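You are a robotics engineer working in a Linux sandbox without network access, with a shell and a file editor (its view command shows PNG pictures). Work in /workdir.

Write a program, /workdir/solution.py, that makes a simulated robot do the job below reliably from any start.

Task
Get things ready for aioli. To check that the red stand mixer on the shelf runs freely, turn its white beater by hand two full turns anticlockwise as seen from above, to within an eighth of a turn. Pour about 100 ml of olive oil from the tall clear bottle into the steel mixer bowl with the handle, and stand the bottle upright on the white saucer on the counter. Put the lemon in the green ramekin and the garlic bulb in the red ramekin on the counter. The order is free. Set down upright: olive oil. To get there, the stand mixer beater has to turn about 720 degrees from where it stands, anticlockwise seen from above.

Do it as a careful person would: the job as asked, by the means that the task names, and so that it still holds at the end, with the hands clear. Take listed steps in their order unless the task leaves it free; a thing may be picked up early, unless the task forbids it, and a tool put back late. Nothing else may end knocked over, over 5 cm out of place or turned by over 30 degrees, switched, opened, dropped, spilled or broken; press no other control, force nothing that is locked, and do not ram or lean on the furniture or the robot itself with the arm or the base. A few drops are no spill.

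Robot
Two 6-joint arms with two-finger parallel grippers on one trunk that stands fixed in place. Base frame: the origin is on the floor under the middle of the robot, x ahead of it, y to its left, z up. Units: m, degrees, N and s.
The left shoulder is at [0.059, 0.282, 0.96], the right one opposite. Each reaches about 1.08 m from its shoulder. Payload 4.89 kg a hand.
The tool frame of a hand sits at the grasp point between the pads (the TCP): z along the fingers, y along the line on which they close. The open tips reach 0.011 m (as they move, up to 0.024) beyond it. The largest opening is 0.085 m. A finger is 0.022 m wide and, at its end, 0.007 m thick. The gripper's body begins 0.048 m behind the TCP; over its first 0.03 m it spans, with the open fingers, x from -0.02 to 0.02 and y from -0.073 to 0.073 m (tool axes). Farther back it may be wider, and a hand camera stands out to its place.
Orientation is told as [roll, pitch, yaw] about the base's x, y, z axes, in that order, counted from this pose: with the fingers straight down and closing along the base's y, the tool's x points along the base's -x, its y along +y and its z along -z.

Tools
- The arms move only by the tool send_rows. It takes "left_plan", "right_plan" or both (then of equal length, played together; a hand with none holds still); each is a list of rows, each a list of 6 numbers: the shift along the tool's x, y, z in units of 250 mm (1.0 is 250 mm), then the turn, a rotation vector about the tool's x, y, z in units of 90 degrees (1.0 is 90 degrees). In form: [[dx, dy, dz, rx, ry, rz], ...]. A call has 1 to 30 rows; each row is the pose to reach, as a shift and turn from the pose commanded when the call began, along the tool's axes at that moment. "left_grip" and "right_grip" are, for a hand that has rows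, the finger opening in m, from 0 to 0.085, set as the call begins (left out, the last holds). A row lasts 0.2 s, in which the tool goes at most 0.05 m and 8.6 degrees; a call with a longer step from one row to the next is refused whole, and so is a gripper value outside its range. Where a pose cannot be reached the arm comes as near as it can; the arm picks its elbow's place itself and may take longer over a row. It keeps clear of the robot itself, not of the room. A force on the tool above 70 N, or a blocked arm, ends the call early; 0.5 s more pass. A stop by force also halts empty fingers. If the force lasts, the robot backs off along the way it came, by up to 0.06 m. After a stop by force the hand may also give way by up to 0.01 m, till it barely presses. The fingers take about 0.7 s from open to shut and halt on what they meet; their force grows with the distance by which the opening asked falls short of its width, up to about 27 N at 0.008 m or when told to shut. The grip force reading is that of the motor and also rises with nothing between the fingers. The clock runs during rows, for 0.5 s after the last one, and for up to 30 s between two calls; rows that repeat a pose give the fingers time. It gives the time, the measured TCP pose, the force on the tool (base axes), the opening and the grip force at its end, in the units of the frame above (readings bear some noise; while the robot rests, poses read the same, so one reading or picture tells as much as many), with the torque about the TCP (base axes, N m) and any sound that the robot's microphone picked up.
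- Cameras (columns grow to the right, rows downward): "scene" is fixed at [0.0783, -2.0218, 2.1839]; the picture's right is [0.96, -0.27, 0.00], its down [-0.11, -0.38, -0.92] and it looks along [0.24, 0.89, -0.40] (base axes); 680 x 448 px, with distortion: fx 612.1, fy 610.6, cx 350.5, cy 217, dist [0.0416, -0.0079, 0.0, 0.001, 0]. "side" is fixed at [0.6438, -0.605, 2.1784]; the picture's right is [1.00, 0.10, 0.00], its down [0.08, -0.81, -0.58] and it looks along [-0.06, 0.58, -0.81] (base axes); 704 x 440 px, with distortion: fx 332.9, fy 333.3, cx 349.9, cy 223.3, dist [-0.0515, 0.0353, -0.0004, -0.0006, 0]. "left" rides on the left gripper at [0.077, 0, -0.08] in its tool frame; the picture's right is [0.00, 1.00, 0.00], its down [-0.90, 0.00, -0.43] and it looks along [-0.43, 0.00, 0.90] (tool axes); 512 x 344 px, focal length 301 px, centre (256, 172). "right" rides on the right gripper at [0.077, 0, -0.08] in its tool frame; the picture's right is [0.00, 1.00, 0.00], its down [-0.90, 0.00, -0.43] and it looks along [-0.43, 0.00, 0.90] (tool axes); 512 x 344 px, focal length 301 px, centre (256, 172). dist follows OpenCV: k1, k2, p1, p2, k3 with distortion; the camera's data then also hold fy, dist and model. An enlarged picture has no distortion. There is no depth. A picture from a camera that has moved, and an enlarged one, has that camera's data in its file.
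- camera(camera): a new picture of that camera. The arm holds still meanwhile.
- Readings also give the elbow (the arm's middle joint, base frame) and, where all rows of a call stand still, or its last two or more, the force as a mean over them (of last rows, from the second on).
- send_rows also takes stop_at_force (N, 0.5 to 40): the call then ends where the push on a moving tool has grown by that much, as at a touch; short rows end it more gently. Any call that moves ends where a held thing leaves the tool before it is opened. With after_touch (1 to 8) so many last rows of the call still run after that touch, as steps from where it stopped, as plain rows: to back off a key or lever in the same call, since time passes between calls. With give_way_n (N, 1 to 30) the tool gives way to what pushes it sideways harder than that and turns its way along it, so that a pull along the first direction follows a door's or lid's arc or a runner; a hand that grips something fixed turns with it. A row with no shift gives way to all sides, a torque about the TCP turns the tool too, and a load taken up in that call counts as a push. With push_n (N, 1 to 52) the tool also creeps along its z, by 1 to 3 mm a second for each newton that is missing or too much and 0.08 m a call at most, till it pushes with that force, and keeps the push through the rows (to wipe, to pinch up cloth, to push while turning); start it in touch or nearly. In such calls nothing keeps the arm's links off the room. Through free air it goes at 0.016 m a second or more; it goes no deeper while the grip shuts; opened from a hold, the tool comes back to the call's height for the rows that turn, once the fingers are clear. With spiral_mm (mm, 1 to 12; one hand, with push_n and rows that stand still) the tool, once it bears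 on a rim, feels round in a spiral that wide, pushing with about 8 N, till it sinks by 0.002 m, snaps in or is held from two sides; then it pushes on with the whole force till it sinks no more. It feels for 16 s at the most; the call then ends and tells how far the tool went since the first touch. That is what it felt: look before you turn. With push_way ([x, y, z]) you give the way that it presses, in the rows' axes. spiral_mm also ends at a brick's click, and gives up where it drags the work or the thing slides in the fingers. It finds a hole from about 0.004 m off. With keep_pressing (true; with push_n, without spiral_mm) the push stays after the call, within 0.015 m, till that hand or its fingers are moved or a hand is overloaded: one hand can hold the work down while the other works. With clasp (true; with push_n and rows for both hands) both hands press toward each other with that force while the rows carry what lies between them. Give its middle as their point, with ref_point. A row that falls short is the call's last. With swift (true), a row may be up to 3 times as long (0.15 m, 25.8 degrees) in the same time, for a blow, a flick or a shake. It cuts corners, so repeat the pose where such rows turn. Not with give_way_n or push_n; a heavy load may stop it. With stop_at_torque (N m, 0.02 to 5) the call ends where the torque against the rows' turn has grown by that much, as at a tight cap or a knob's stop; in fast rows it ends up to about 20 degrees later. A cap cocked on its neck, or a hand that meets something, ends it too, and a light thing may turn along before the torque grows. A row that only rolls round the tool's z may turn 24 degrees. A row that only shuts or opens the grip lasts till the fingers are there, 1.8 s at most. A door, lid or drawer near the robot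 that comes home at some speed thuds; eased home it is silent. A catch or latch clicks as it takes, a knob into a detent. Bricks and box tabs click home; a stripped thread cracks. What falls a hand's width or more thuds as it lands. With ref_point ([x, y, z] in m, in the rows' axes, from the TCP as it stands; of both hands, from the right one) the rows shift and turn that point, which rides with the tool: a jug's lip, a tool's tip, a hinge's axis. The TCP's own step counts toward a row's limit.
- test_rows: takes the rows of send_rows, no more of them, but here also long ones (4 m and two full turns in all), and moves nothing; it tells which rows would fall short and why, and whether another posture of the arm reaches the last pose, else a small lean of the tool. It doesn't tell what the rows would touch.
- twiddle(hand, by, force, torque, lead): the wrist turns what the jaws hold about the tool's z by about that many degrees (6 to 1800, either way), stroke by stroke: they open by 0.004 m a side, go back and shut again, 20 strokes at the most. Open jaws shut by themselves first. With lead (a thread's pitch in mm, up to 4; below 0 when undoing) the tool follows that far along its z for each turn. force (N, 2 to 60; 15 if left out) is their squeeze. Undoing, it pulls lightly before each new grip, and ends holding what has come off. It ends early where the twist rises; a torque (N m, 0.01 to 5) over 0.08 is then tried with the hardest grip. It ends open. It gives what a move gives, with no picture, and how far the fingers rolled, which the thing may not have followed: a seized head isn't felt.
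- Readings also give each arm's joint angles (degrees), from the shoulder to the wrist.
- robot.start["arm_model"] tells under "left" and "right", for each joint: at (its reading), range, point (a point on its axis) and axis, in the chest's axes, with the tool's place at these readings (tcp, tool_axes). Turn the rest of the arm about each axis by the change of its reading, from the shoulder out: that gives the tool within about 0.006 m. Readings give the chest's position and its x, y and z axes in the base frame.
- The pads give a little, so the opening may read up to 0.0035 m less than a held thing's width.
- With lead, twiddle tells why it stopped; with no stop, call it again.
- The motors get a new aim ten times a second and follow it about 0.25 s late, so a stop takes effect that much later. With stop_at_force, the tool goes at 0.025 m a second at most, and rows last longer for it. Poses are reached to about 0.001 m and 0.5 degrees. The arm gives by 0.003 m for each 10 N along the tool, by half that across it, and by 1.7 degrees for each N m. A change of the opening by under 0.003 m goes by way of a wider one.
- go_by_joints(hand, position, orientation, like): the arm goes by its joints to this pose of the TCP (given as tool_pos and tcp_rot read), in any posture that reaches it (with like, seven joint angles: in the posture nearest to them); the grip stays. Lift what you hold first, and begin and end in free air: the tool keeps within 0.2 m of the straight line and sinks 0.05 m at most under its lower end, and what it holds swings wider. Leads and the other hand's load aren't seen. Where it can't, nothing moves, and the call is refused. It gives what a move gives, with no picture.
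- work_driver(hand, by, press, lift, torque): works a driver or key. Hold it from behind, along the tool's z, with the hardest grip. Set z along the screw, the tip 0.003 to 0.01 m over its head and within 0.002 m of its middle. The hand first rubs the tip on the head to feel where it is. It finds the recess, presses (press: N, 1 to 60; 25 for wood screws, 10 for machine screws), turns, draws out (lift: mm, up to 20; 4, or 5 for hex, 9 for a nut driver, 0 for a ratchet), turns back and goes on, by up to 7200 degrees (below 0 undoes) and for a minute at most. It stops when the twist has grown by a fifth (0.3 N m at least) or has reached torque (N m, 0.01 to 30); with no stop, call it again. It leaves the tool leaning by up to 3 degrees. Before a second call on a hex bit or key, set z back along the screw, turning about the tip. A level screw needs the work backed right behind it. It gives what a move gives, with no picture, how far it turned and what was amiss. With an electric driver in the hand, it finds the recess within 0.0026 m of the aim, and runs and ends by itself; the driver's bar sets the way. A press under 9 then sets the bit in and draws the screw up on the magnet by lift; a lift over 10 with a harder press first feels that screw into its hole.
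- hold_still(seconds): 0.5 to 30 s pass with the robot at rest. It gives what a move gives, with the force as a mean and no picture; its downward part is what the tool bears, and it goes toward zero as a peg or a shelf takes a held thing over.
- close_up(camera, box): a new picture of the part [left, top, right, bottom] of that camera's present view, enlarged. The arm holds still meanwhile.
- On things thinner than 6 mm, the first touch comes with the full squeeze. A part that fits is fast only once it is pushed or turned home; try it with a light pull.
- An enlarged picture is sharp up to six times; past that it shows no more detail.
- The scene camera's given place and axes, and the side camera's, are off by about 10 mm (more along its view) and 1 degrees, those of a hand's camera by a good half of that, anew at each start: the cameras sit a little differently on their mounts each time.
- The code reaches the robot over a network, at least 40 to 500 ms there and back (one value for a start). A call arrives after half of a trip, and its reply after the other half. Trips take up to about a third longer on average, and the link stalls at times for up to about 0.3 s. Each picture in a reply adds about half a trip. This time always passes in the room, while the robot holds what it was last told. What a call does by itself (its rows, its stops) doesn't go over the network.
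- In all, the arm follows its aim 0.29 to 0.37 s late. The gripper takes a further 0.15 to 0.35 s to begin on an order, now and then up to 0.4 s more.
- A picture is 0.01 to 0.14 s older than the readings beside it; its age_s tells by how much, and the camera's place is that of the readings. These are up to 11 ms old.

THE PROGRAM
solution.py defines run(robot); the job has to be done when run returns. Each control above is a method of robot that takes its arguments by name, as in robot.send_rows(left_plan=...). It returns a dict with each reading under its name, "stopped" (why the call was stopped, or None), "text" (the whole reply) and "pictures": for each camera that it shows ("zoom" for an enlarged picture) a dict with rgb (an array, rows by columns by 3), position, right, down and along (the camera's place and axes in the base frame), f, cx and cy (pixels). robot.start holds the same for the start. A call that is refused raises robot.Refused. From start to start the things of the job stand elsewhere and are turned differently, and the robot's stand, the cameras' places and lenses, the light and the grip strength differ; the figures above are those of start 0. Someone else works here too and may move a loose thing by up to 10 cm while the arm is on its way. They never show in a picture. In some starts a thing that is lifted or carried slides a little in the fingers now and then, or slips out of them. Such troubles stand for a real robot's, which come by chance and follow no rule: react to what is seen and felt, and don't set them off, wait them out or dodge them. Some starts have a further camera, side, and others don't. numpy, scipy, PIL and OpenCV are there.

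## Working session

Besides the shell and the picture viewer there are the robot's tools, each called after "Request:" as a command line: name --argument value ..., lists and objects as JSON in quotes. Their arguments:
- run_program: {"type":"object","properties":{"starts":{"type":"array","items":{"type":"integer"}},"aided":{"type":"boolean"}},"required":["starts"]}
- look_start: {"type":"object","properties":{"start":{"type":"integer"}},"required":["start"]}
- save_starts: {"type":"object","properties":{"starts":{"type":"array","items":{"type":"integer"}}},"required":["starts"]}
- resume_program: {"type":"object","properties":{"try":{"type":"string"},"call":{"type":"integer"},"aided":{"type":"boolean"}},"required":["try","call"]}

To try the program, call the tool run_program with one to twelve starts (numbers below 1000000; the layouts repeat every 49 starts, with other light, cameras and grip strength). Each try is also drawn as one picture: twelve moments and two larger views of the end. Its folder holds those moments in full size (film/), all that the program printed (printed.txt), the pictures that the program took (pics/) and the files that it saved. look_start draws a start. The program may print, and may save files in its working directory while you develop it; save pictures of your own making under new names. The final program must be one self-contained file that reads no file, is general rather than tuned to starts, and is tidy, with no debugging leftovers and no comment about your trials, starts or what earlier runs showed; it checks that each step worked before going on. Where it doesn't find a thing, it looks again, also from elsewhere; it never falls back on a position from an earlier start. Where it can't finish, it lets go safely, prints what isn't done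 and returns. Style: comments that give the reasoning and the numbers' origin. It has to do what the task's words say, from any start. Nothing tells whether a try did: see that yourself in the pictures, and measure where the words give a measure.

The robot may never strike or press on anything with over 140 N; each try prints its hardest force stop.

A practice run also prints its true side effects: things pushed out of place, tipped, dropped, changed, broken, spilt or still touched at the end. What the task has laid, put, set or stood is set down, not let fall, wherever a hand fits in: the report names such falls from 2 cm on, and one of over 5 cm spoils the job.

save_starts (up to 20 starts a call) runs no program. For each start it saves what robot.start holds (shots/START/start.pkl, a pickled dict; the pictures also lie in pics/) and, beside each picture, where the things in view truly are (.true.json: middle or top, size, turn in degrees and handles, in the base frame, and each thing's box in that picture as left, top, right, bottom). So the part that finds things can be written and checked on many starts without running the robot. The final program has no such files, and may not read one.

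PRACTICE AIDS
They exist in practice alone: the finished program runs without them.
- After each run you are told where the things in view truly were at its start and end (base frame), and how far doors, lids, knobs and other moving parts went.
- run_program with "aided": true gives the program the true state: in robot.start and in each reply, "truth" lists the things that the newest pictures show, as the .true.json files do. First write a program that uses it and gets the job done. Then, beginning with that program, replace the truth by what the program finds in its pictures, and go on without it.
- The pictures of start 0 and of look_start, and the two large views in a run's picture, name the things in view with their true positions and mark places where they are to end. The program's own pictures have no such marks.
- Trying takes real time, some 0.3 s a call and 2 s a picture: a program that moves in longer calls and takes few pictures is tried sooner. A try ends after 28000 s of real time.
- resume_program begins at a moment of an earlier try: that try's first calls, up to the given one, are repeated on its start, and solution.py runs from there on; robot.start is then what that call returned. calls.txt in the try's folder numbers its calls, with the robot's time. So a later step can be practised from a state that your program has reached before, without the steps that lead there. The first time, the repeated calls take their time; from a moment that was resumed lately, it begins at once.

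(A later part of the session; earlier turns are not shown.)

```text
   moved green ramekin [0.887 0.011 0.963] -> [0.851 0.032 0.896] 0 t 240.0 other dist [0.69, 0.03]
   moved lemon [0.888 0.012 0.991] -> [0.852 0.022 0.909] 82 t 240.0 other dist [0.68, 0.01]
IN lemon [ 0.001 -0.01   0.013] 82
the lemon is in the green ramekin real 555 sim 245.2
   in hand garlic [1. 1. 5.] tilt 2 w 0.0557 t 275.4
   in hand garlic [ 1. -0.  5.] tilt 1 w 0.0557 t 283.9
PLACE garlic right tilts [-20. -22.] plan z 0.915 over 0.023 True 0.0557
IN garlic [-0.004 -0.006  0.008] 0
the garlic is in the red ramekin real 696 sim 303.9
  weigh [ 0.   -0.11 30.  ] 4.5
Traceback (most recent call last):
  File "solution.py", line 1009, in pour
    self.weigh(hand, 30)
    ~~~~~~~~~~^^^^^^^^^^
  File "solution.py", line 977, in weigh
    raise Stuck("the bottle has slipped out of the fingers")
<run_path>.Stuck: the bottle has slipped out of the fingers
None real 892 sim 379.2
   moved bottle [0.456 0.194 1.025] -> [0.618 0.27  0.9  ] 93 t 381.0 other dist [0.03, 0.55]
   stopped: stopped in row 5 (left hand): the held thing left the tool; the commanded pose is now the measured one 381.0
Traceback (most recent call last):
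  File "solution.py", line 1158, in run
    for h in HANDS: A.park(h)
                    ~~~~~~^^^
  File "solution.py", line 540, in park
    self.go(hand, self.rest[hand])
    ~~~~~~~^^^^^^^^^^^^^^^^^^^^^^^
  File "solution.py", line 517, in go
    self.travel(hand, self.world.joints[hand], q, lambda states: states,
    ~~~~~~~~~~~^^^^^^^^^^^^^^^^^^^^^^^^^^^^^^^^^^^^^^^^^^^^^^^^^^^^^^^^^
  File "solution.py", line 510, in travel
    raise Stuck(stopped)
<run_path>.Stuck: stopped in row 5 (left hand): the held thing left the tool; the commanded pose is now the measured one

start 5: the program ran to its end; ended at 491 s after 216 calls; force stops 0; side effects: spare ramekin tipped; lemon broken; spare ramekin was pushed out of place; picture: runs/011_start5/film.png
truly, at the start (base frame, m): stand mixer beater middle [0.8, 0.27, 1.526], turned to 0.0 degrees (shut 0.0, open 180.0); olive oil bottle middle [0.483, 0.252, 1.022], turned 1.0 degrees; mixer bowl middle [0.58, 0.43, 0.945], turned -7.0 degrees; saucer middle [0.486, -0.056, 0.882], turned -164.0 degrees; lemon middle [0.433, -0.25, 0.898], turned -159.0 degrees; ramekin middle [0.757, -0.144, 0.896], turned -175.0 degrees; garlic bulb middle [0.426, 0.126, 0.896], turned 91.0 degrees; ramekin middle [0.888, -0.011, 0.896], turned -23.0 degrees; drinking water tap spout middle [0.71, 0.135, 1.039], turned to 0.0 degrees (shut 0.0, open 60.0); mixer plug middle [0.781, 0.476, 1.416], turned 90.0 degrees; paper towel roll middle [0.85, 0.387, 1.019], turned -90.0 degrees; dinner plate middle [0.89, -0.25, 1.409], turned -90.0 degrees; dinner plate middle [0.89, -0.251, 1.423], turned -90.0 degrees; drinking water tap lever middle [0.754, 0.075, 0.939], turned to 0.0 degrees (shut 0.0, open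 40.0); dinner plate middle [0.89, -0.249, 1.438], turned -90.0 degrees; dinner plate middle [0.89, -0.25, 1.452], turned -90.0 degrees
truly, at the end (base frame, m): stand mixer beater middle [0.8, 0.27, 1.526], turned to 719.6 degrees (shut 0.0, open 180.0); olive oil bottle middle [0.483, 0.253, 1.022], turned 2.0 degrees; mixer bowl middle [0.58, 0.43, 0.945], turned -7.0 degrees; saucer middle [0.486, -0.056, 0.882], turned -164.0 degrees; lemon middle [0.493, 0.187, 0.904], turned -78.0 degrees; ramekin middle [0.491, 0.17, 0.914], turned -29.0 degrees; garlic bulb middle [0.427, 0.112, 0.896], turned 105.0 degrees; ramekin middle [0.89, -0.011, 0.896], turned -24.0 degrees
truly, parts that move: stand mixer beater turns from 0 (shut) to 180 (open) degrees: 0 at the start, 0 to 719.6 on the way, 719.6 at the end; drinking water tap spout turns from 0 (shut) to 60 (open) degrees: 0 at the start, 0 to 0 on the way, 0 at the end; drinking water tap lever turns from 0 (shut) to 40 (open) degrees: 0 at the start, 0 to 0.3 on the way, 0.3 at the end; stand mixer head turns from 0 (shut) to 50 (open) degrees: -0 at the start, -0 to -0 on the way, -0 at the end; stand mixer speed dial turns from 0 (shut) to 120 (open) degrees: 0 at the start, 0 to 0 on the way, 0 at the end; mixer tap spout turns from 0 (shut) to 60 (open) degrees: 0 at the start, 0 to 0 on the way, 0 at the end; corner cupboard drawer slides from 0 (shut) to 470 (open) mm: 0 at the start, 0 to 0 on the way, 0 at the end
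ist [0.7, 0.22]
   moved lemon [ 0.89  -0.013  0.982] -> [0.759 0.024 1.128] 13 t 377.9 check garlic dist [0.69, 0.2]
IN garlic [-0.46   0.137  0.   ] 0
   moved green ramekin [0.777 0.014 1.117] -> [0.775 0.019 1.114] 65 t 382.0 red ramekin dist [0.54, 0.03]
   moved lemon [0.759 0.024 1.128] -> [0.754 0.024 1.125] 9 t 382.0 red ramekin dist [0.52, 0.01]
   moved green ramekin [0.775 0.019 1.114] -> [ 0.821 -0.011  1.023] 57 t 384.1 garlic dist [0.54, 0.09]
   moved lemon [0.754 0.024 1.125] -> [ 0.801 -0.009  1.036] 5 t 384.1 garlic dist [0.52, 0.1]
   moved green ramekin [ 0.821 -0.011  1.023] -> [0.44  0.127 0.963] 26 t 388.6 other dist [0.62, 0.42]
   moved lemon [ 0.801 -0.009  1.036] -> [0.43  0.127 0.985] 30 t 388.6 other dist [0.6, 0.4]
   moved green ramekin [0.44  0.127 0.963] -> [0.438 0.136 0.948] 7 t 390.4 other dist [0.37, 0.01]
   moved lemon [0.431 0.127 0.985] -> [0.433 0.136 0.971] 45 t 390.4 other dist [0.35, 0.02]
   moved lemon [0.433 0.136 0.971] -> [0.437 0.133 0.964] 54 t 390.4 other dist [0.35, 0.01]
MISSED garlic 0.0828
   moved green ramekin [0.439 0.137 0.949] -> [0.457 0.175 0.915] 89 t 395.1 other dist [0.37, 0.04]
   moved lemon [0.437 0.133 0.965] -> [0.46  0.193 0.904] 101 t 395.1 other dist [0.36, 0.02]
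   moved garlic [0.43  0.128 0.896] -> [0.426 0.112 0.899] 2 t 395.1 other dist [0.42, 0.09]
Traceback (most recent call last):
  File "solution.py", line 1144, in step
    try: r=f(*a)
           ~^^^^
  File "solution.py", line 914, in put_in
    raise Stuck(f"the {fruit} does not stay in the fingers or in the {cup}")
<run_path>.Stuck: the garlic does not stay in the fingers or in the red ramekin
None real 1067 sim 397.0
   moved green ramekin [0.458 0.175 0.915] -> [0.476 0.173 0.914] 93 t 415.0 other dist [0.4, 0.07]
   moved lemon [0.461 0.193 0.904] -> [0.477 0.191 0.904] 107 t 415.0 other dist [0.4, 0.07]
   moved lemon [0.477 0.191 0.904] -> [0.481 0.19  0.904] 107 t 416.3 other dist [0.41, 0.08]
   moved green ramekin [0.48  0.172 0.914] -> [0.487 0.171 0.914] 93 t 431.5 other dist [0.41, 0.08]
   moved lemon [0.481 0.19  0.904] -> [0.489 0.188 0.904] 107 t 431.5 other dist [0.41, 0.08]
Traceback (most recent call last):
  File "solution.py", line 1076, in oil
    self.take_bottle(hand, pitch)
    ~~~~~~~~~~~~~~~~^^^^^^^^^^^^^
  File "solution.py", line 1005, in take_bottle
    raise Stuck("the fingers do not get round the bottle")
<run_path>.Stuck: the fingers do not get round the bottle
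None real 1293 sim 484.3

start 7: the program ran to its end; ended at 464 s after 145 calls; force stops 0; side effects: none; picture: runs/011_start7/film.png
truly, at the start (base frame, m): stand mixer beater middle [0.85, 0.27, 1.526], turned to 0.0 degrees (shut 0.0, open 180.0); olive oil bottle middle [0.547, 0.193, 1.022], turned -158.0 degrees; mixer bowl middle [0.683, 0.404, 0.945], turned -99.0 degrees; saucer middle [0.57, -0.116, 0.882], turned -179.0 degrees; lemon middle [0.501, -0.311, 0.898], turned 9.0 degrees; ramekin middle [0.802, -0.075, 0.896], turned 101.0 degrees; garlic bulb middle [0.547, 0.089, 0.896], turned 154.0 degrees; ramekin middle [0.941, -0.057, 0.896], turned -29.0 degrees; drinking water tap spout middle [0.76, 0.135, 1.039], turned to 0.0 degrees (shut 0.0, open 60.0); mixer plug middle [0.831, 0.476, 1.416], turned 90.0 degrees
truly, at the end (base frame, m): stand mixer beater middle [0.85, 0.27, 1.526], turned to 718.3 degrees (shut 0.0, open 180.0); olive oil bottle middle [0.574, -0.116, 1.036], turned 165.0 degrees; mixer bowl middle [0.683, 0.404, 0.945], turned -99.0 degrees; saucer middle [0.57, -0.116, 0.882], turned -179.0 degrees; lemon middle [0.795, -0.101, 0.907], turned -38.0 degrees; ramekin middle [0.795, -0.1, 0.896], turned 83.0 degrees; garlic bulb middle [0.938, -0.055, 0.904], turned 52.0 degrees; ramekin middle [0.939, -0.058, 0.896], turned -28.0 degrees
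truly, parts that move: stand mixer beater turns from 0 (shut) to 180 (open) degrees: 0 at the start, 0 to 718.3 on the way, 718.3 at the end; drinking water tap spout turns from 0 (shut) to 60 (open) degrees: 0 at the start, 0 to 0 on the way, 0 at the end; drinking water tap lever turns from 0 (shut) to 40 (open) degrees: 0 at the start, 0 to 0 on the way, 0 at the end; mixer tap spout turns from 0 (shut) to 60 (open) degrees: 0 at the start, 0 to 0 on the way, 0 at the end; stand mixer head turns from 0 (shut) to 50 (open) degrees: -0 at the start, -0 to -0 on the way, -0 at the end; stand mixer speed dial turns from 0 (shut) to 120 (open) degrees: 0 at the start, 0 to 0 on the way, 0 at the end; corner cupboard drawer slides from 0 (shut) to 470 (open) mm: 0 at the start, 0 to 0 on the way, 0 at the end
None real 139 sim 60.4
the beater has turned 718 degrees real 356 sim 153.5
   in hand lemon [-0.  0.  5.] tilt 0 w 0.052 t 182.7
   in hand lemon [-1. -0.  6.] tilt 60 w 0.052 t 189.0
PLACE lemon right tilts [ 30. -30.] plan z 0.924 over 0.005 True 0.0517
   moved green ramekin [ 0.802 -0.076  0.896] -> [ 0.801 -0.076  0.916] 1 t 198.9 other dist [0.7, 0.05]
   moved lemon [ 0.802 -0.075  0.928] -> [ 0.802 -0.075  0.947] 60 t 198.9 other dist [0.68, 0.02]
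   moved green ramekin [ 0.801 -0.076  0.916] -> [ 0.802 -0.077  0.96 ] 1 t 200.8 other dist [0.69, 0.08]
   moved lemon [ 0.802 -0.075  0.947] -> [ 0.802 -0.076  0.992] 60 t 200.8 other dist [0.67, 0.05]
   moved green ramekin [ 0.802 -0.077  0.96 ] -> [ 0.795 -0.1    0.896] 0 t 203.6 other dist [0.67, 0.03]
   moved lemon [ 0.802 -0.076  0.992] -> [ 0.795 -0.101  0.907] 74 t 203.6 other dist [0.65, 0.0]
IN lemon [ 0.    -0.001  0.011] 74
the lemon is in the green ramekin real 477 sim 209.0
   in hand garlic [-1.  0. -0.] tilt 0 w 0.0558 t 232.9
   in hand garlic [-1.  0.  0.] tilt 3 w 0.0558 t 240.8
PLACE garlic right tilts [-20. -22.] plan z 0.915 over 0.021 True 0.0558
IN garlic [-0.001  0.003  0.008] 0
the garlic is in the red ramekin real 584 sim 259.9
  weigh [ 0.    6.61 30.  ] 4.5
   in hand bottle [-62.   1. -21.] tilt 0 w 0.0655 t 320.3
POUR right [ 22.  60. -72.] 0.025 0.017
   in hand bottle [-62.   0. -20.] tilt 55 w 0.0655 t 325.9
  weigh [4.   6.54 5.  ] 4.05
  weigh [9.8  6.38 5.  ] 3.38
  weigh [15.6   6.08  5.  ] 3.69
  weigh [20.228  6.03   2.857] 3.54
  weigh [22.5   5.88 30.  ] 3.69
  weigh [25.566  5.86   3.133] 3.65
  weigh [27.9   5.68 15.  ] 3.71
POURED 103.59429195588866 104.17716839735195
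   in hand bottle [-56.  -0. -16.] tilt 0 w 0.0652 t 432.4
STAND True [-0.    0.    0.01]
104 ml of oil are in the bowl and the bottle stands on the saucer real 2437 sim 458.4

start 8: the program ran to its end; ended at 485 s after 158 calls; force stops 0; side effects: lemon broken; spare ramekin was pushed out of place; picture: runs/011_start8/film.png
truly, at the start (base frame, m): stand mixer beater middle [0.8, 0.27, 1.526], turned to 0.0 degrees (shut 0.0, open 180.0); olive oil bottle middle [0.472, 0.184, 1.022], turned 45.0 degrees; mixer bowl middle [0.522, 0.431, 0.945], turned 56.0 degrees; saucer middle [0.51, -0.08, 0.882], turned -90.0 degrees; lemon middle [0.493, -0.291, 0.898], turned -73.0 degrees; ramekin middle [0.724, -0.125, 0.896], turned 30.0 degrees; garlic bulb middle [0.467, 0.068, 0.896], turned 47.0 degrees; ramekin middle [0.876, 0.138, 0.896], turned -62.0 degrees; drinking water tap spout middle [0.71, 0.135, 1.039], turned to 0.0 degrees (shut 0.0, open 60.0); mixer plug middle [0.781, 0.476, 1.416], turned 90.0 degrees; paper towel roll middle [0.85, 0.387, 1.019], turned -90.0 degrees; dinner plate middle [0.89, -0.25, 1.409], turned -90.0 degrees; dinner plate middle [0.89, -0.251, 1.423], turned -90.0 degrees; drinking water tap lever middle [0.754, 0.075, 0.939], turned to 0.0 degrees (shut 0.0, open 40.0); dinner plate middle [0.89, -0.249, 1.438], turned -90.0 degrees; dinner plate middle [0.89, -0.25, 1.452], turned -90.0 degrees
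truly, at the end (base frame, m): stand mixer beater middle [0.8, 0.27, 1.526], turned to 720.1 degrees (shut 0.0, open 180.0); olive oil bottle middle [0.503, -0.075, 1.036], turned 9.0 degrees; mixer bowl middle [0.522, 0.431, 0.945], turned 56.0 degrees; saucer middle [0.51, -0.08, 0.882], turned -90.0 degrees; lemon middle [0.676, -0.103, 0.908], turned 48.0 degrees; ramekin middle [0.673, -0.099, 0.896], turned 34.0 degrees; garlic bulb middle [0.883, 0.144, 0.904], turned -23.0 degrees; ramekin middle [0.875, 0.138, 0.896], turned -63.0 degrees
truly, parts that move: stand mixer beater turns from 0 (shut) to 180 (open) degrees: 0 at the start, 0 to 720.1 on the way, 720.1 at the end; drinking water tap spout turns from 0 (shut) to 60 (open) degrees: 0 at the start, 0 to 0 on the way, 0 at the end; drinking water tap lever turns from 0 (shut) to 40 (open) degrees: 0 at the start, 0 to 0 on the way, 0 at the end; stand mixer head turns from 0 (shut) to 50 (open) degrees: -0 at the start, -0 to -0 on the way, -0 at the end; stand mixer speed dial turns from 0 (shut) to 120 (open) degrees: 0 at the start, 0 to 0 on the way, 0 at the end; mixer tap spout turns from 0 (shut) to 60 (open) degrees: 0 at the start, 0 to 0 on the way, 0 at the end; corner cupboard drawer slides from 0 (shut) to 470 (open) mm: 0 at the start, 0 to 0 on the way, 0 at the end
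None real 171 sim 75.4
the beater has turned 720 degrees real 378 sim 165.3
   in hand lemon [-1. -0.  7.] tilt 0 w 0.0506 t 193.3
   in hand lemon [-1. -0.  7.] tilt 60 w 0.0506 t 203.2
PLACE lemon right tilts [ 30. -30.] plan z 0.924 over 0.002 True 0.0506
   moved green ramekin [ 0.724 -0.125  0.896] -> [ 0.725 -0.122  0.919] 0 t 213.1 other dist [0.68, 0.05]
   moved lemon [ 0.724 -0.126  0.923] -> [ 0.724 -0.123  0.946] 60 t 213.1 other dist [0.67, 0.03]
   moved green ramekin [ 0.725 -0.122  0.919] -> [ 0.724 -0.122  0.965] 0 t 214.9 other dist [0.67, 0.08]
   moved lemon [ 0.724 -0.123  0.946] -> [ 0.724 -0.123  0.992] 60 t 214.9 other dist [0.65, 0.05]
   moved green ramekin [ 0.724 -0.122  0.965] -> [ 0.673 -0.099  0.896] 0 t 218.0 other dist [0.64, 0.03]
   moved lemon [ 0.724 -0.123  0.992] -> [ 0.676 -0.103  0.908] 51 t 218.0 other dist [0.63, 0.0]
IN lemon [ 0.003 -0.004  0.012] 51
the lemon is in the green ramekin real 513 sim 222.9
   in hand garlic [ 2.  1. -1.] tilt 3 w 0.0547 t 247.2
   in hand garlic [2. 1. 0.] tilt 21 w 0.0547 t 256.6
PLACE garlic right tilts [-10. -30.] plan z 0.915 over 0.02 True 0.0546
IN garlic [0.008 0.006 0.008] 0
the garlic is in the red ramekin real 639 sim 278.9
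  weigh [ 0.    6.66 30.  ] 4.5
   in hand bottle [-64.   0. -24.] tilt 0 w 0.0663 t 348.7
POUR left [22. 30. 72.] 0.005 0.022
   in hand bottle [-63.  -0. -24.] tilt 55 w 0.0663 t 354.6
  weigh [4.   6.49 5.  ] 4.55
  weigh [9.7  6.39 5.  ] 3.81
  weigh [15.5   6.14  5.  ] 3.79
  weigh [19.901  6.08   2.401] 3.62
  weigh [21.9   5.87 30.  ] 4.0
  weigh [24.198  5.8    1.596] 4.0
  weigh [25.8   5.73 15.  ] 4.03
POURED 103.94446588357125 104.17716839735185
   in hand bottle [-65.   1. -17.] tilt 5 w 0.0651 t 457.8
STAND True [ 0.001 -0.     0.004]
104 ml of oil are in the bowl and the bottle stands on the saucer real 2435 sim 480.0

start 11: the program ran to its end; ended at 421 s after 148 calls; force stops 0; side effects: none; picture: runs/011_start11/film.png
truly, at the start (base frame, m): stand mixer beater middle [0.85, 0.32, 1.526], turned to 0.0 degrees (shut 0.0, open 180.0); olive oil bottle middle [0.47, 0.219, 1.022], turned -133.0 degrees; mixer bowl middle [0.518, 0.464, 0.945], turned -97.0 degrees; saucer middle [0.521, 0.017, 0.882], turned -89.0 degrees; lemon middle [0.489, -0.365, 0.898], turned 2.0 degrees; ramekin middle [0.92, 0.109, 0.896], turned -129.0 degrees; garlic bulb middle [0.56, 0.172, 0.896], turned 179.0 degrees; ramekin middle [0.729, -0.05, 0.896], turned -153.0 degrees; drinking water tap spout middle [0.76, 0.185, 1.039], turned to 0.0 degrees (shut 0.0, open 60.0); drinking water tap lever middle [0.804, 0.125, 0.939], turned to 0.0 degrees (shut 0.0, open 40.0); mixer plug middle [0.831, 0.526, 1.416], turned 90.0 degrees
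truly, at the end (base frame, m): stand mixer beater middle [0.85, 0.32, 1.526], turned to 720.1 degrees (shut 0.0, open 180.0); olive oil bottle middle [0.523, 0.017, 1.036], turned -148.0 degrees; mixer bowl middle [0.518, 0.464, 0.945], turned -97.0 degrees; saucer middle [0.521, 0.017, 0.882], turned -89.0 degrees; lemon middle [0.924, 0.092, 0.908], turned 123.0 degrees; ramekin middle [0.93, 0.097, 0.896], turned -120.0 degrees; garlic bulb middle [0.728, -0.059, 0.904], turned -165.0 degrees; ramekin middle [0.73, -0.05, 0.896], turned -153.0 degrees
truly, parts that move: stand mixer beater turns from 0 (shut) to 180 (open) degrees: 0 at the start, 0 to 720.1 on the way, 720.1 at the end; drinking water tap spout turns from 0 (shut) to 60 (open) degrees: 0 at the start, 0 to 0 on the way, 0 at the end; drinking water tap lever turns from 0 (shut) to 40 (open) degrees: 0 at the start, 0 to 0 on the way, 0 at the end; mixer tap spout turns from 0 (shut) to 60 (open) degrees: 0 at the start, 0 to 0 on the way, 0 at the end; stand mixer head turns from 0 (shut) to 50 (open) degrees: -0 at the start, -0 to -0 on the way, -0 at the end; stand mixer speed dial turns from 0 (shut) to 120 (open) degrees: 0 at the start, 0 to 0 on the way, 0 at the end; corner cupboard drawer slides from 0 (shut) to 470 (open) mm: 0 at the start, 0 to 0 on the way, 0 at the end
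None real 142 sim 60.7
the beater has turned 720 degrees real 336 sim 146.9
   in hand lemon [0. 0. 6.] tilt 0 w 0.0533 t 173.6
   in hand lemon [ 0. -0.  5.] tilt 75 w 0.0533 t 182.0
PLACE lemon right tilts [ 30. -45.] plan z 0.926 over 0.005 True 0.0527
   moved green ramekin [0.92  0.108 0.896] -> [0.919 0.108 0.916] 0 t 190.9 other dist [0.72, 0.05]
   moved lemon [0.919 0.108 0.929] -> [0.919 0.108 0.948] 75 t 190.9 other dist [0.7, 0.02]
   moved green ramekin [0.919 0.108 0.916] -> [0.919 0.108 0.962] 0 t 192.7 other dist [0.71, 0.08]
   moved lemon [0.919 0.108 0.948] -> [0.919 0.107 0.994] 75 t 192.7 other dist [0.69, 0.05]
   moved green ramekin [0.919 0.108 0.962] -> [0.93  0.097 0.896] 0 t 195.0 other dist [0.68, 0.03]
   moved lemon [0.919 0.107 0.994] -> [0.924 0.092 0.908] 93 t 195.0 other dist [0.67, 0.0]
IN lemon [-0.006 -0.005  0.012] 93
the lemon is in the green ramekin real 459 sim 200.5
   in hand garlic [-2.  0.  1.] tilt 1 w 0.0545 t 224.3
   in hand garlic [-1.  0.  1.] tilt 28 w 0.0545 t 229.1
PLACE garlic right tilts [-20.   7.] plan z 0.909 over 0.026 True 0.0545
IN garlic [-0.002 -0.009  0.008] 0
the garlic is in the red ramekin real 562 sim 243.5
  weigh [ 0.    6.63 30.  ] 4.5
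   in hand bottle [-61.   0. -28.] tilt 0 w 0.0678 t 299.0
POUR right [29. 50. 90.] 0.005 0.029
   in hand bottle [-61.  -0. -28.] tilt 55 w 0.0678 t 303.9
  weigh [4.   6.41 5.  ] 4.79
  weigh [9.6 6.3 5. ] 4.27
  weigh [15.3   6.02  5.  ] 4.37
  weigh [18.4  6.  30. ] 3.88
  weigh [22.4   5.76  5.  ] 3.97
  weigh [25.5   5.72 15.  ] 3.97
POURED 101.34028669791785 101.93679918450562
   in hand bottle [-60.   0. -29.] tilt 0 w 0.0678 t 400.4
STAND True [ 0.001 -0.001  0.001]
101 ml of oil are in the bowl and the bottle stands on the saucer real 2302 sim 418.2

start 18: the program ran to its end; ended at 638 s after 201 calls; force stops 0; side effects: spare ramekin tipped; lemon broken; spare ramekin was pushed out of place; spare ramekin is still touched; picture: runs/011_start18/film.png
truly, at the start (base frame, m): stand mixer beater middle [0.75, 0.42, 1.526], turned to 0.0 degrees (shut 0.0, open 180.0); olive oil bottle middle [0.392, 0.343, 1.022], turned 25.0 degrees; mixer bowl middle [0.528, 0.582, 0.945], turned 58.0 degrees; saucer middle [0.442, 0.089, 0.882], turned -3.0 degrees; lemon middle [0.407, -0.271, 0.898], turned -96.0 degrees; ramekin middle [0.615, 0.045, 0.896], turned -144.0 degrees; garlic bulb middle [0.467, 0.232, 0.896], turned 146.0 degrees; ramekin middle [0.953, 0.168, 0.896], turned -9.0 degrees; drinking water tap spout middle [0.66, 0.285, 1.039], turned to 0.0 degrees (shut 0.0, open 60.0); drinking water tap lever middle [0.704, 0.225, 0.939], turned to 0.0 degrees (shut 0.0, open 40.0); mixer tap spout middle [0.874, -0.37, 1.14], turned to 0.0 degrees (shut 0.0, open 60.0); salad plate middle [0.84, -0.375, 1.409], turned -90.0 degrees; salad plate middle [0.84, -0.376, 1.423], turned -90.0 degrees; salad plate middle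 [0.84, -0.374, 1.438], turned -90.0 degrees; salad plate middle [0.84, -0.375, 1.452], turned -90.0 degrees; salad plate middle [0.84, -0.376, 1.466], turned -90.0 degrees
truly, at the end (base frame, m): stand mixer beater middle [0.75, 0.42, 1.526], turned to 719.7 degrees (shut 0.0, open 180.0); olive oil bottle middle [0.444, 0.089, 1.036], turned -56.0 degrees; mixer bowl middle [0.528, 0.582, 0.945], turned 58.0 degrees; saucer middle [0.442, 0.089, 0.882], turned -3.0 degrees; lemon middle [0.333, -0.295, 1.271], turned 94.0 degrees; ramekin middle [0.346, -0.302, 1.259], turned 155.0 degrees; garlic bulb middle [0.472, 0.228, 0.896], turned 141.0 degrees; ramekin middle [0.957, 0.166, 0.896], turned -16.0 degrees; drinking water tap spout middle [0.66, 0.285, 1.039], turned to 0.0 degrees (shut 0.0, open 60.0)
truly, parts that move: stand mixer beater turns from 0 (shut) to 180 (open) degrees: 0 at the start, 0 to 719.7 on the way, 719.7 at the end; drinking water tap spout turns from 0 (shut) to 60 (open) degrees: 0 at the start, 0 to 0 on the way, 0 at the end; drinking water tap lever turns from 0 (shut) to 40 (open) degrees: 0 at the start, 0 to 4.9 on the way, 4.9 at the end; mixer tap spout turns from 0 (shut) to 60 (open) degrees: 0 at the start, 0 to 0 on the way, 0 at the end; stand mixer head turns from 0 (shut) to 50 (open) degrees: -0 at the start, -0 to -0 on the way, -0 at the end; stand mixer speed dial turns from 0 (shut) to 120 (open) degrees: 0 at the start, 0 to 0 on the way, 0 at the end; corner cupboard drawer slides from 0 (shut) to 470 (open) mm: 0 at the start, 0 to 0 on the way, 0 at the end
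0.968] 51 t 439.6 other dist [0.34, 0.01]
   moved green ramekin [0.484 0.225 0.948] -> [0.489 0.227 0.949] 9 t 441.8 other dist [0.37, 0.02]
   moved garlic [0.473 0.229 0.896] -> [0.477 0.231 0.898] 11 t 441.8 other dist [0.41, 0.07]
MISSED garlic 0.0839
   moved green ramekin [0.49  0.227 0.949] -> [0.488 0.225 0.964] 9 t 446.0 other dist [0.37, 0.04]
   moved lemon [0.483 0.231 0.965] -> [0.481 0.229 0.98 ] 55 t 446.0 other dist [0.35, 0.02]
   moved garlic [0.478 0.231 0.898] -> [0.472 0.228 0.896] 0 t 446.0 other dist [0.41, 0.08]
Traceback (most recent call last):
  File "solution.py", line 1144, in step
    try: r=f(*a)
           ~^^^^
  File "solution.py", line 914, in put_in
    raise Stuck(f"the {fruit} does not stay in the fingers or in the {cup}")
<run_path>.Stuck: the garlic does not stay in the fingers or in the red ramekin
None real 1199 sim 448.3
   moved green ramekin [0.488 0.225 0.964] -> [ 0.346 -0.303  1.261] 40 t 454.5 other dist [0.35, 0.62]
   moved lemon [0.482 0.229 0.98 ] -> [ 0.331 -0.299  1.271] 105 t 454.5 other dist [0.33, 0.61]
  weigh [ 0.    6.62 30.  ] 4.5
   in hand bottle [-60.  -0. -29.] tilt 0 w 0.0674 t 518.4
POUR left [ 29. 110. -72.] 0.005 0.023
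   in hand bottle [-60.  -0. -29.] tilt 55 w 0.0674 t 524.9
   moved green ramekin [ 0.346 -0.302  1.26 ] -> [0.347 0.333 1.247] 50 t 531.1 watch bowl dist [0.79, 0.62]
   moved lemon [ 0.331 -0.298  1.271] -> [0.348 0.317 1.256] 31 t 531.1 watch bowl dist [0.79, 0.62]
   moved green ramekin [0.347 0.333 1.247] -> [ 0.347 -0.302  1.262] 40 t 537.4 watch bowl dist [0.21, 0.62]
   moved lemon [0.348 0.317 1.256] -> [ 0.332 -0.299  1.273] 99 t 537.4 watch bowl dist [0.23, 0.6]
  weigh [4.   6.56 5.  ] 4.0
  weigh [9.9  6.36 5.  ] 3.52
  weigh [15.8   6.19  5.  ] 3.3
  weigh [21.7   5.92  5.  ] 3.52
  weigh [25.1   5.74 30.  ] 3.94
POURED 98.98912240930825 98.57624536523618
   in hand bottle [-60.   0. -29.] tilt 0 w 0.0674 t 612.5
   moved green ramekin [ 0.346 -0.302  1.261] -> [ 0.419 -0.061  1.077] 23 t 616.8 watch saucer dist [0.46, 0.3]
   moved lemon [ 0.333 -0.296  1.272] -> [ 0.413 -0.07   1.092] 93 t 616.8 watch saucer dist [0.47, 0.3]
   moved green ramekin [ 0.419 -0.061  1.077] -> [ 0.346 -0.302  1.26 ] 38 t 620.9 watch saucer dist [0.16, 0.31]
   moved lemon [ 0.413 -0.07   1.092] -> [ 0.332 -0.296  1.271] 94 t 620.9 watch saucer dist [0.17, 0.29]
STAND True [0.002 0.    0.002]
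99 ml of oil are in the bowl and the bottle stands on the saucer real 2841 sim 634.4

start 23: the program crashed; ended at 231 s after 92 calls; force stops 7, the hardest at 86 N; side effects: mixer bowl was pushed out of place; mixer bowl was dropped, not set down; picture: runs/011_start23/film.png
truly, at the start (base frame, m): stand mixer beater middle [0.75, 0.27, 1.526], turned to 0.0 degrees (shut 0.0, open 180.0); olive oil bottle middle [0.369, 0.222, 1.022], turned -84.0 degrees; mixer bowl middle [0.414, 0.405, 0.951], turned 83.0 degrees; saucer middle [0.46, -0.08, 0.882], turned -90.0 degrees; lemon middle [0.371, -0.359, 0.898], turned 131.0 degrees; ramekin middle [0.769, -0.082, 0.896], turned 169.0 degrees; garlic bulb middle [0.445, 0.067, 0.896], turned -138.0 degrees; ramekin middle [0.941, -0.107, 0.896], turned 87.0 degrees; corner cupboard drawer middle [0.592, 0.271, 0.717], slid to 0.0 (shut 0.0, open 0.47); drinking water tap spout middle [0.66, 0.135, 1.039], turned to 0.0 degrees (shut 0.0, open 60.0); drinking water tap lever middle [0.704, 0.075, 0.939], turned to 0.0 degrees (shut 0.0, open 40.0)
truly, at the end (base frame, m): stand mixer beater middle [0.744, 0.286, 1.527], turned to -0.2 degrees (shut 0.0, open 180.0); olive oil bottle middle [0.369, 0.222, 1.022], turned -84.0 degrees; mixer bowl middle [0.689, 0.307, 0.954], turned 29.0 degrees; saucer middle [0.46, -0.08, 0.882], turned -90.0 degrees; lemon middle [0.766, -0.075, 0.915], turned -122.0 degrees; ramekin middle [0.769, -0.082, 0.896], turned 171.0 degrees; garlic bulb middle [0.941, -0.096, 0.904], turned 116.0 degrees; ramekin middle [0.941, -0.107, 0.896], turned 87.0 degrees; drinking water tap lever middle [0.704, 0.075, 0.939], turned to 0.0 degrees (shut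 0.0, open 40.0); drinking water tap spout middle [0.661, 0.122, 1.039], turned to 16.5 degrees (shut 0.0, open 60.0); mixer tap spout middle [0.874, -0.52, 1.14], turned to 0.0 degrees (shut 0.0, open 60.0)
truly, parts that move: stand mixer beater turns from 0 (shut) to 180 (open) degrees: 0 at the start, -0.2 to 0 on the way, -0.2 at the end; corner cupboard drawer slides from 0 (shut) to 470 (open) mm: 0 at the start, 0 to 0 on the way, 0 at the end; drinking water tap spout turns from 0 (shut) to 60 (open) degrees: 0 at the start, 0 to 16.5 on the way, 16.5 at the end; drinking water tap lever turns from 0 (shut) to 40 (open) degrees: 0 at the start, 0 to 0 on the way, 0 at the end; mixer tap spout turns from 0 (shut) to 60 (open) degrees: 0 at the start, 0 to 0 on the way, 0 at the end
d bowl [0.431 0.375 1.239] -> [0.59  0.292 0.977] 88 t 226.6 other dist [0.14, 0.75]
   stopped: stopped in row 3 (left hand): the force on the tool passed its limit at 70 N (the readings are from after the  226.6
   moved bowl [0.59  0.292 0.977] -> [0.689 0.307 0.954] 10 t 228.9 other dist [0.38, 0.54]
Traceback (most recent call last):
Refused: row 1 steps farther than a row can; nothing moved
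None real 599 sim 228.9
Traceback (most recent call last):
Refused: row 1 steps farther than a row can; nothing moved
None real 603 sim 228.9
Traceback (most recent call last):
  File "solution.py", line 1158, in run
    for h in HANDS: A.park(h)
                    ~~~~~~^^^
  File "solution.py", line 540, in park
    self.go(hand, self.rest[hand])
    ~~~~~~~^^^^^^^^^^^^^^^^^^^^^^^
  File "solution.py", line 517, in go
    self.travel(hand, self.world.joints[hand], q, lambda states: states,
    ~~~~~~~~~~~^^^^^^^^^^^^^^^^^^^^^^^^^^^^^^^^^^^^^^^^^^^^^^^^^^^^^^^^^
  File "solution.py", line 508, in travel
    stopped = self.follow(hand, positions, axes, pace)
  File "solution.py", line 469, in follow
    return self.send(hand, positions[rows], axes[rows], **options)
           ~~~~~~~~~^^^^^^^^^^^^^^^^^^^^^^^^^^^^^^^^^^^^^^^^^^^^^^
  File "solution.py", line 452, in send
    reply = self.note(self.robot.send_rows(**{hand + "_plan": rows.tolist()}, **options))
                      ~~~~~~~~~~~~~~~~~~~~^^^^^^^^^^^^^^^^^^^^^^^^^^^^^^^^^^^^^^^^^^^^^^
Refused: row 1 steps farther than a row can; nothing moved

start 44: the program ran to its end; ended at 446 s after 151 calls; force stops 0; side effects: none; picture: runs/011_start44/film.png
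truly, at the start (base frame, m): stand mixer beater middle [0.85, 0.32, 1.526], turned to 0.0 degrees (shut 0.0, open 180.0); olive oil bottle middle [0.492, 0.25, 1.022], turned -122.0 degrees; mixer bowl middle [0.649, 0.481, 0.945], turned -157.0 degrees; saucer middle [0.506, -0.054, 0.882], turned -99.0 degrees; lemon middle [0.483, -0.35, 0.898], turned 38.0 degrees; ramekin middle [0.812, 0.001, 0.896], turned -98.0 degrees; garlic bulb middle [0.551, 0.122, 0.896], turned 138.0 degrees; ramekin middle [0.997, -0.241, 0.896], turned 3.0 degrees; drinking water tap spout middle [0.76, 0.185, 1.039], turned to 0.0 degrees (shut 0.0, open 60.0); drinking water tap lever middle [0.804, 0.125, 0.939], turned to 0.0 degrees (shut 0.0, open 40.0); mixer plug middle [0.831, 0.526, 1.416], turned 90.0 degrees
truly, at the end (base frame, m): stand mixer beater middle [0.85, 0.32, 1.526], turned to 720.9 degrees (shut 0.0, open 180.0); olive oil bottle middle [0.508, -0.054, 1.036], turned -163.0 degrees; mixer bowl middle [0.649, 0.481, 0.945], turned -157.0 degrees; saucer middle [0.506, -0.054, 0.882], turned -99.0 degrees; lemon middle [0.776, 0.016, 0.906], turned 84.0 degrees; ramekin middle [0.778, 0.015, 0.896], turned -81.0 degrees; garlic bulb middle [1.005, -0.247, 0.904], turned 121.0 degrees; ramekin middle [0.997, -0.24, 0.896], turned 4.0 degrees
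truly, parts that move: stand mixer beater turns from 0 (shut) to 180 (open) degrees: 0 at the start, 0 to 720.9 on the way, 720.9 at the end; drinking water tap spout turns from 0 (shut) to 60 (open) degrees: 0 at the start, 0 to 0 on the way, 0 at the end; drinking water tap lever turns from 0 (shut) to 40 (open) degrees: 0 at the start, 0 to 0 on the way, 0 at the end; mixer tap spout turns from 0 (shut) to 60 (open) degrees: 0 at the start, 0 to 0 on the way, 0 at the end; stand mixer head turns from 0 (shut) to 50 (open) degrees: -0 at the start, -0 to -0 on the way, -0 at the end; stand mixer speed dial turns from 0 (shut) to 120 (open) degrees: 0 at the start, 0 to 0 on the way, 0 at the end; corner cupboard drawer slides from 0 (shut) to 470 (open) mm: 0 at the start, 0 to 0 on the way, 0 at the end; tap lever turns from 0 (shut) to 40 (open) degrees: 0 at the start, 0 to 0 on the way, 0 at the end
None real 128 sim 59.8
the beater has turned 721 degrees real 341 sim 143.8
   in hand lemon [-0.  1.  5.] tilt 0 w 0.0512 t 170.2
   in hand lemon [-0.  0.  5.] tilt 60 w 0.0512 t 176.5
PLACE lemon right tilts [ 30. -30.] plan z 0.924 over 0.004 True 0.0512
   moved green ramekin [0.812 0.    0.897] -> [0.81  0.    0.919] 1 t 189.6 other dist [0.67, 0.05]
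   moved lemon [0.812 0.    0.927] -> [0.81  0.    0.949] 60 t 189.6 other dist [0.65, 0.02]
   moved green ramekin [0.81  0.    0.919] -> [0.81  0.    0.964] 1 t 191.4 other dist [0.66, 0.08]
   moved lemon [0.81  0.    0.949] -> [0.809 0.    0.994] 60 t 191.4 other dist [0.64, 0.05]
   moved green ramekin [0.81  0.    0.964] -> [0.778 0.015 0.896] 0 t 193.9 other dist [0.63, 0.03]
   moved lemon [0.809 0.    0.994] -> [0.776 0.016 0.906] 95 t 193.9 other dist [0.62, 0.0]
IN lemon [-0.002  0.001  0.01 ] 95
the lemon is in the green ramekin real 465 sim 199.4
   in hand garlic [ 0. -0.  1.] tilt 1 w 0.0576 t 222.0
   in hand garlic [ 0. -1.  2.] tilt 30 w 0.0576 t 228.8
PLACE garlic right tilts [ 0. 30.] plan z 0.916 over 0.021 True 0.0576
IN garlic [ 0.008 -0.007  0.008] 0
the garlic is in the red ramekin real 567 sim 243.8
  weigh [ 0.    6.64 30.  ] 4.5
   in hand bottle [-66.  -0. -24.] tilt 0 w 0.066 t 306.8
POUR left [ 22.  80. -54.] 0.005 0.015
   in hand bottle [-66.  -0. -24.] tilt 55 w 0.066 t 313.9
  weigh [4.   6.53 5.  ] 4.25
  weigh [9.6  6.29 5.  ] 4.2
  weigh [15.1   6.08  5.  ] 4.2
  weigh [18.622  6.02   0.843] 4.14
  weigh [19.5  6.  30. ] 3.76
  weigh [23.5   5.95  5.  ] 3.66
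  weigh [26.948  5.8    0.696] 3.66
  weigh [27.8   5.76 15.  ] 3.59
POURED 99.90585443270616 98.57624536523618
   in hand bottle [-66.  -1. -22.] tilt 1 w 0.066 t 423.9
STAND True [ 0.003 -0.001 -0.002]
100 ml of oil are in the bowl and the bottle stands on the saucer real 2349 sim 442.1

start 58: the program ran to its end; ended at 485 s after 153 calls; force stops 0; side effects: lemon broken; spare ramekin was pushed out of place; picture: runs/011_start58/film.png
truly, at the start (base frame, m): stand mixer beater middle [0.65, 0.62, 1.526], turned to 0.0 degrees (shut 0.0, open 180.0); olive oil bottle middle [0.346, 0.585, 1.022], turned 177.0 degrees; mixer bowl middle [0.434, 0.781, 0.945], turned -149.0 degrees; saucer middle [0.308, 0.278, 0.882], turned 81.0 degrees; lemon middle [0.336, -0.129, 0.898], turned 24.0 degrees; ramekin middle [0.523, 0.288, 0.896], turned -30.0 degrees; garlic bulb middle [0.37, 0.484, 0.896], turned -82.0 degrees; ramekin middle [0.67, 0.403, 0.896], turned -65.0 degrees; drinking water tap spout middle [0.56, 0.485, 1.039], turned to 0.0 degrees (shut 0.0, open 60.0); mixer tap spout middle [0.774, -0.17, 1.14], turned to 0.0 degrees (shut 0.0, open 60.0); salad plate middle [0.74, -0.175, 1.409], turned -90.0 degrees; salad plate middle [0.74, -0.176, 1.423], turned -90.0 degrees; salad plate middle [0.74, -0.174, 1.438], turned -90.0 degrees; soup plate middle [0.74, -0.44, 1.41], turned -90.0 degrees; salad plate middle [0.74, -0.175, 1.452], turned -90.0 degrees; drinking water tap lever middle [0.604, 0.425, 0.939], turned to 0.0 degrees (shut 0.0, open 40.0)
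truly, at the end (base frame, m): stand mixer beater middle [0.65, 0.62, 1.526], turned to 717.8 degrees (shut 0.0, open 180.0); olive oil bottle middle [0.309, 0.277, 1.036], turned 91.0 degrees; mixer bowl middle [0.434, 0.781, 0.945], turned -149.0 degrees; saucer middle [0.308, 0.278, 0.882], turned 81.0 degrees; lemon middle [0.462, 0.276, 0.907], turned 109.0 degrees; ramekin middle [0.462, 0.274, 0.896], turned -23.0 degrees; garlic bulb middle [0.669, 0.411, 0.904], turned -99.0 degrees; ramekin middle [0.67, 0.401, 0.896], turned -66.0 degrees; drinking water tap spout middle [0.56, 0.485, 1.039], turned to 0.0 degrees (shut 0.0, open 60.0); salad plate middle [0.74, -0.175, 1.409], turned -90.0 degrees; salad plate middle [0.74, -0.176, 1.423], turned -90.0 degrees; salad plate middle [0.74, -0.174, 1.438], turned -90.0 degrees; soup plate middle [0.74, -0.44, 1.41], turned -90.0 degrees
truly, parts that move: stand mixer beater turns from 0 (shut) to 180 (open) degrees: 0 at the start, 0 to 717.8 on the way, 717.8 at the end; drinking water tap spout turns from 0 (shut) to 60 (open) degrees: 0 at the start, 0 to 0 on the way, 0 at the end; mixer tap spout turns from 0 (shut) to 60 (open) degrees: 0 at the start, 0 to 0 on the way, 0 at the end; drinking water tap lever turns from 0 (shut) to 40 (open) degrees: 0 at the start, 0 to 0 on the way, 0 at the end; stand mixer head turns from 0 (shut) to 50 (open) degrees: -0 at the start, -0 to -0 on the way, -0 at the end; stand mixer speed dial turns from 0 (shut) to 120 (open) degrees: 0 at the start, 0 to 0 on the way, 0 at the end; corner cupboard drawer slides from 0 (shut) to 470 (open) mm: 0 at the start, 0 to 0 on the way, 0 at the end
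None real 169 sim 73.5
the beater has turned 718 degrees real 409 sim 163.0
   in hand lemon [-0.  0.  6.] tilt 1 w 0.0497 t 193.8
   in hand lemon [-0.  0.  7.] tilt 60 w 0.0497 t 200.4
PLACE lemon right tilts [ 30. -30.] plan z 0.924 over 0.003 True 0.0497
   moved green ramekin [0.523 0.288 0.898] -> [0.522 0.288 0.919] 0 t 211.6 other dist [0.42, 0.05]
   moved lemon [0.523 0.288 0.924] -> [0.522 0.288 0.946] 60 t 211.6 other dist [0.4, 0.03]
   moved green ramekin [0.522 0.288 0.919] -> [0.522 0.288 0.964] 0 t 213.4 other dist [0.4, 0.08]
   moved lemon [0.522 0.288 0.946] -> [0.522 0.287 0.991] 60 t 213.4 other dist [0.38, 0.05]
   moved green ramekin [0.522 0.288 0.964] -> [0.462 0.274 0.896] 0 t 216.3 other dist [0.36, 0.03]
   moved lemon [0.522 0.287 0.991] -> [0.462 0.276 0.907] 71 t 216.3 other dist [0.34, 0.0]
IN lemon [0.    0.002 0.011] 71
the lemon is in the green ramekin real 542 sim 220.8
   in hand garlic [-2. -0.  1.] tilt 2 w 0.0562 t 253.5
   in hand garlic [-1. -0.  1.] tilt 14 w 0.0562 t 261.2
PLACE garlic left tilts [-10. -22.] plan z 0.915 over 0.023 True 0.0562
IN garlic [-0.001  0.01   0.008] 0
the garlic is in the red ramekin real 678 sim 280.2
  weigh [ 0.    6.64 30.  ] 4.5
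   in hand bottle [-59.   0. -29.] tilt 0 w 0.0667 t 343.5
POUR left [ 29. -20.  90.] 0.005 0.029
   in hand bottle [-59.  -0. -29.] tilt 55 w 0.0667 t 348.7
  weigh [4.   6.46 5.  ] 4.6
  weigh [9.7 6.3 5. ] 4.24
  weigh [15.4   6.11  5.  ] 4.01
  weigh [19.272  5.73   1.344] 4.28
  weigh [20.6   5.95 30.  ] 3.82
  weigh [24.147  5.86   4.094] 3.78
  weigh [26.9   5.77 15.  ] 3.69
POURED 99.39274967174471 97.45606075881307
   in hand bottle [-59.  -0. -29.] tilt 0 w 0.0667 t 459.1
STAND True [ 0.001 -0.     0.002]
99 ml of oil are in the bowl and the bottle stands on the saucer real 2513 sim 481.2

start 84: the program ran to its end; ended at 449 s after 174 calls; force stops 0; side effects: lemon broken; spare ramekin was pushed out of place; spare ramekin was pushed out of place; garlic is still touched; picture: runs/011_start84/film.png
truly, at the start (base frame, m): stand mixer beater middle [0.67, -1.0, 1.526], turned to 0.0 degrees (shut 0.0, open 180.0); olive oil bottle middle [0.62, -0.66, 1.022], turned -180.0 degrees; mixer bowl middle [0.798, -0.783, 0.945], turned 107.0 degrees; saucer middle [0.316, -0.651, 0.882], turned -88.0 degrees; lemon middle [0.037, -0.623, 0.898], turned 150.0 degrees; ramekin middle [0.496, -1.056, 0.896], turned -144.0 degrees; garlic bulb middle [0.533, -0.669, 0.896], turned -72.0 degrees; ramekin middle [0.209, -1.193, 0.896], turned -59.0 degrees
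truly, at the end (base frame, m): stand mixer beater middle [0.67, -1.0, 1.526], turned to 717.1 degrees (shut 0.0, open 180.0); olive oil bottle middle [0.648, -0.667, 1.022], turned 178.0 degrees; mixer bowl middle [0.798, -0.783, 0.945], turned 107.0 degrees; saucer middle [0.316, -0.651, 0.882], turned -88.0 degrees; lemon middle [0.081, -1.175, 0.957], turned 138.0 degrees; ramekin middle [0.081, -1.173, 0.948], turned 152.0 degrees; garlic bulb middle [0.331, -0.291, 1.286], turned -66.0 degrees; ramekin middle [0.094, -1.14, 0.896], turned -48.0 degrees
truly, parts that move: stand mixer beater turns from 0 (shut) to 180 (open) degrees: 0 at the start, 0 to 717.1 on the way, 717.1 at the end; drinking water tap spout turns from 0 (shut) to 60 (open) degrees: 0 at the start, 0 to 0 on the way, -0 at the end; drinking water tap lever turns from 0 (shut) to 40 (open) degrees: 0 at the start, 0 to 0 on the way, -0 at the end; mixer tap spout turns from 0 (shut) to 60 (open) degrees: 0 at the start, 0 to 0 on the way, 0 at the end; stand mixer head turns from 0 (shut) to 50 (open) degrees: -0 at the start, -0 to -0 on the way, -0 at the end; stand mixer speed dial turns from 0 (shut) to 120 (open) degrees: 0 at the start, 0 to 0 on the way, 0 at the end; corner cupboard drawer slides from 0 (shut) to 470 (open) mm: 0 at the start, 0 to 0 on the way, 0 at the end; tap lever turns from 0 (shut) to 40 (open) degrees: 0 at the start, 0 to 0 on the way, 0 at the end
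 [ 0.215 -1.19   0.972] 60 t 371.7 other dist [1.52, 0.01]
   moved green ramekin [ 0.213 -1.197  0.945] -> [ 0.219 -1.193  0.945] 9 t 374.0 other dist [1.53, 0.04]
   moved red ramekin [ 0.21  -1.194  0.897] -> [ 0.216 -1.189  0.896] 0 t 374.0 other dist [1.53, 0.09]
   moved lemon [ 0.215 -1.19   0.972] -> [ 0.212 -1.195  0.96 ] 48 t 374.0 other dist [1.51, 0.02]
IN garlic [0.37  0.546 0.   ] 0
   in hand bottle [-78.  12.  12.] tilt 0 w 0.0559 t 408.9
   in hand garlic [-4. -0. -1.] tilt 0 w 0.0559 t 408.9
   moved red ramekin [ 0.216 -1.189  0.896] -> [ 0.178 -1.209  0.896] 0 t 417.7 other dist [1.53, 0.1]
   in hand lemon [-24. -52.  41.] tilt 49 w 0.0553 t 418.6
   in hand garlic [-5. -1. -1.] tilt 33 w 0.0553 t 418.6
   in hand lemon [ -4. -19.  43.] tilt 57 w 0.0549 t 422.0
   in hand garlic [-4. -1. -4.] tilt 23 w 0.0549 t 422.0
   in hand lemon [ -7. -19.  43.] tilt 60 w 0.0549 t 424.9
   in hand garlic [-3. -1. -4.] tilt 29 w 0.0549 t 424.9
Traceback (most recent call last):
  File "solution.py", line 517, in go
    self.travel(hand, self.world.joints[hand], q, lambda states: states,
    ~~~~~~~~~~~^^^^^^^^^^^^^^^^^^^^^^^^^^^^^^^^^^^^^^^^^^^^^^^^^^^^^^^^^
  File "solution.py", line 513, in travel
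    raise Stuck(f"the {hand} arm fell short of its goal")
<run_path>.Stuck: the right arm fell short of its goal
None real 1145 sim 427.2
   moved green ramekin [ 0.158 -1.216  0.95 ] -> [ 0.081 -1.173  0.948] 0 t 437.3 saucer dist [1.55, 0.48]
   moved red ramekin [ 0.164 -1.207  0.902] -> [ 0.094 -1.14   0.896] 0 t 437.3 saucer dist [1.55, 0.49]
   moved lemon [ 0.146 -1.223  0.963] -> [ 0.081 -1.175  0.957] 94 t 437.3 saucer dist [1.55, 0.48]
   in hand garlic [ -1.  -3. -12.] tilt 38 w 0.0549 t 439.8
Traceback (most recent call last):
  File "solution.py", line 517, in go
    self.travel(hand, self.world.joints[hand], q, lambda states: states,
    ~~~~~~~~~~~^^^^^^^^^^^^^^^^^^^^^^^^^^^^^^^^^^^^^^^^^^^^^^^^^^^^^^^^^
  File "solution.py", line 513, in travel
    raise Stuck(f"the {hand} arm fell short of its goal")
<run_path>.Stuck: the right arm fell short of its goal
None real 1197 sim 443.7
```

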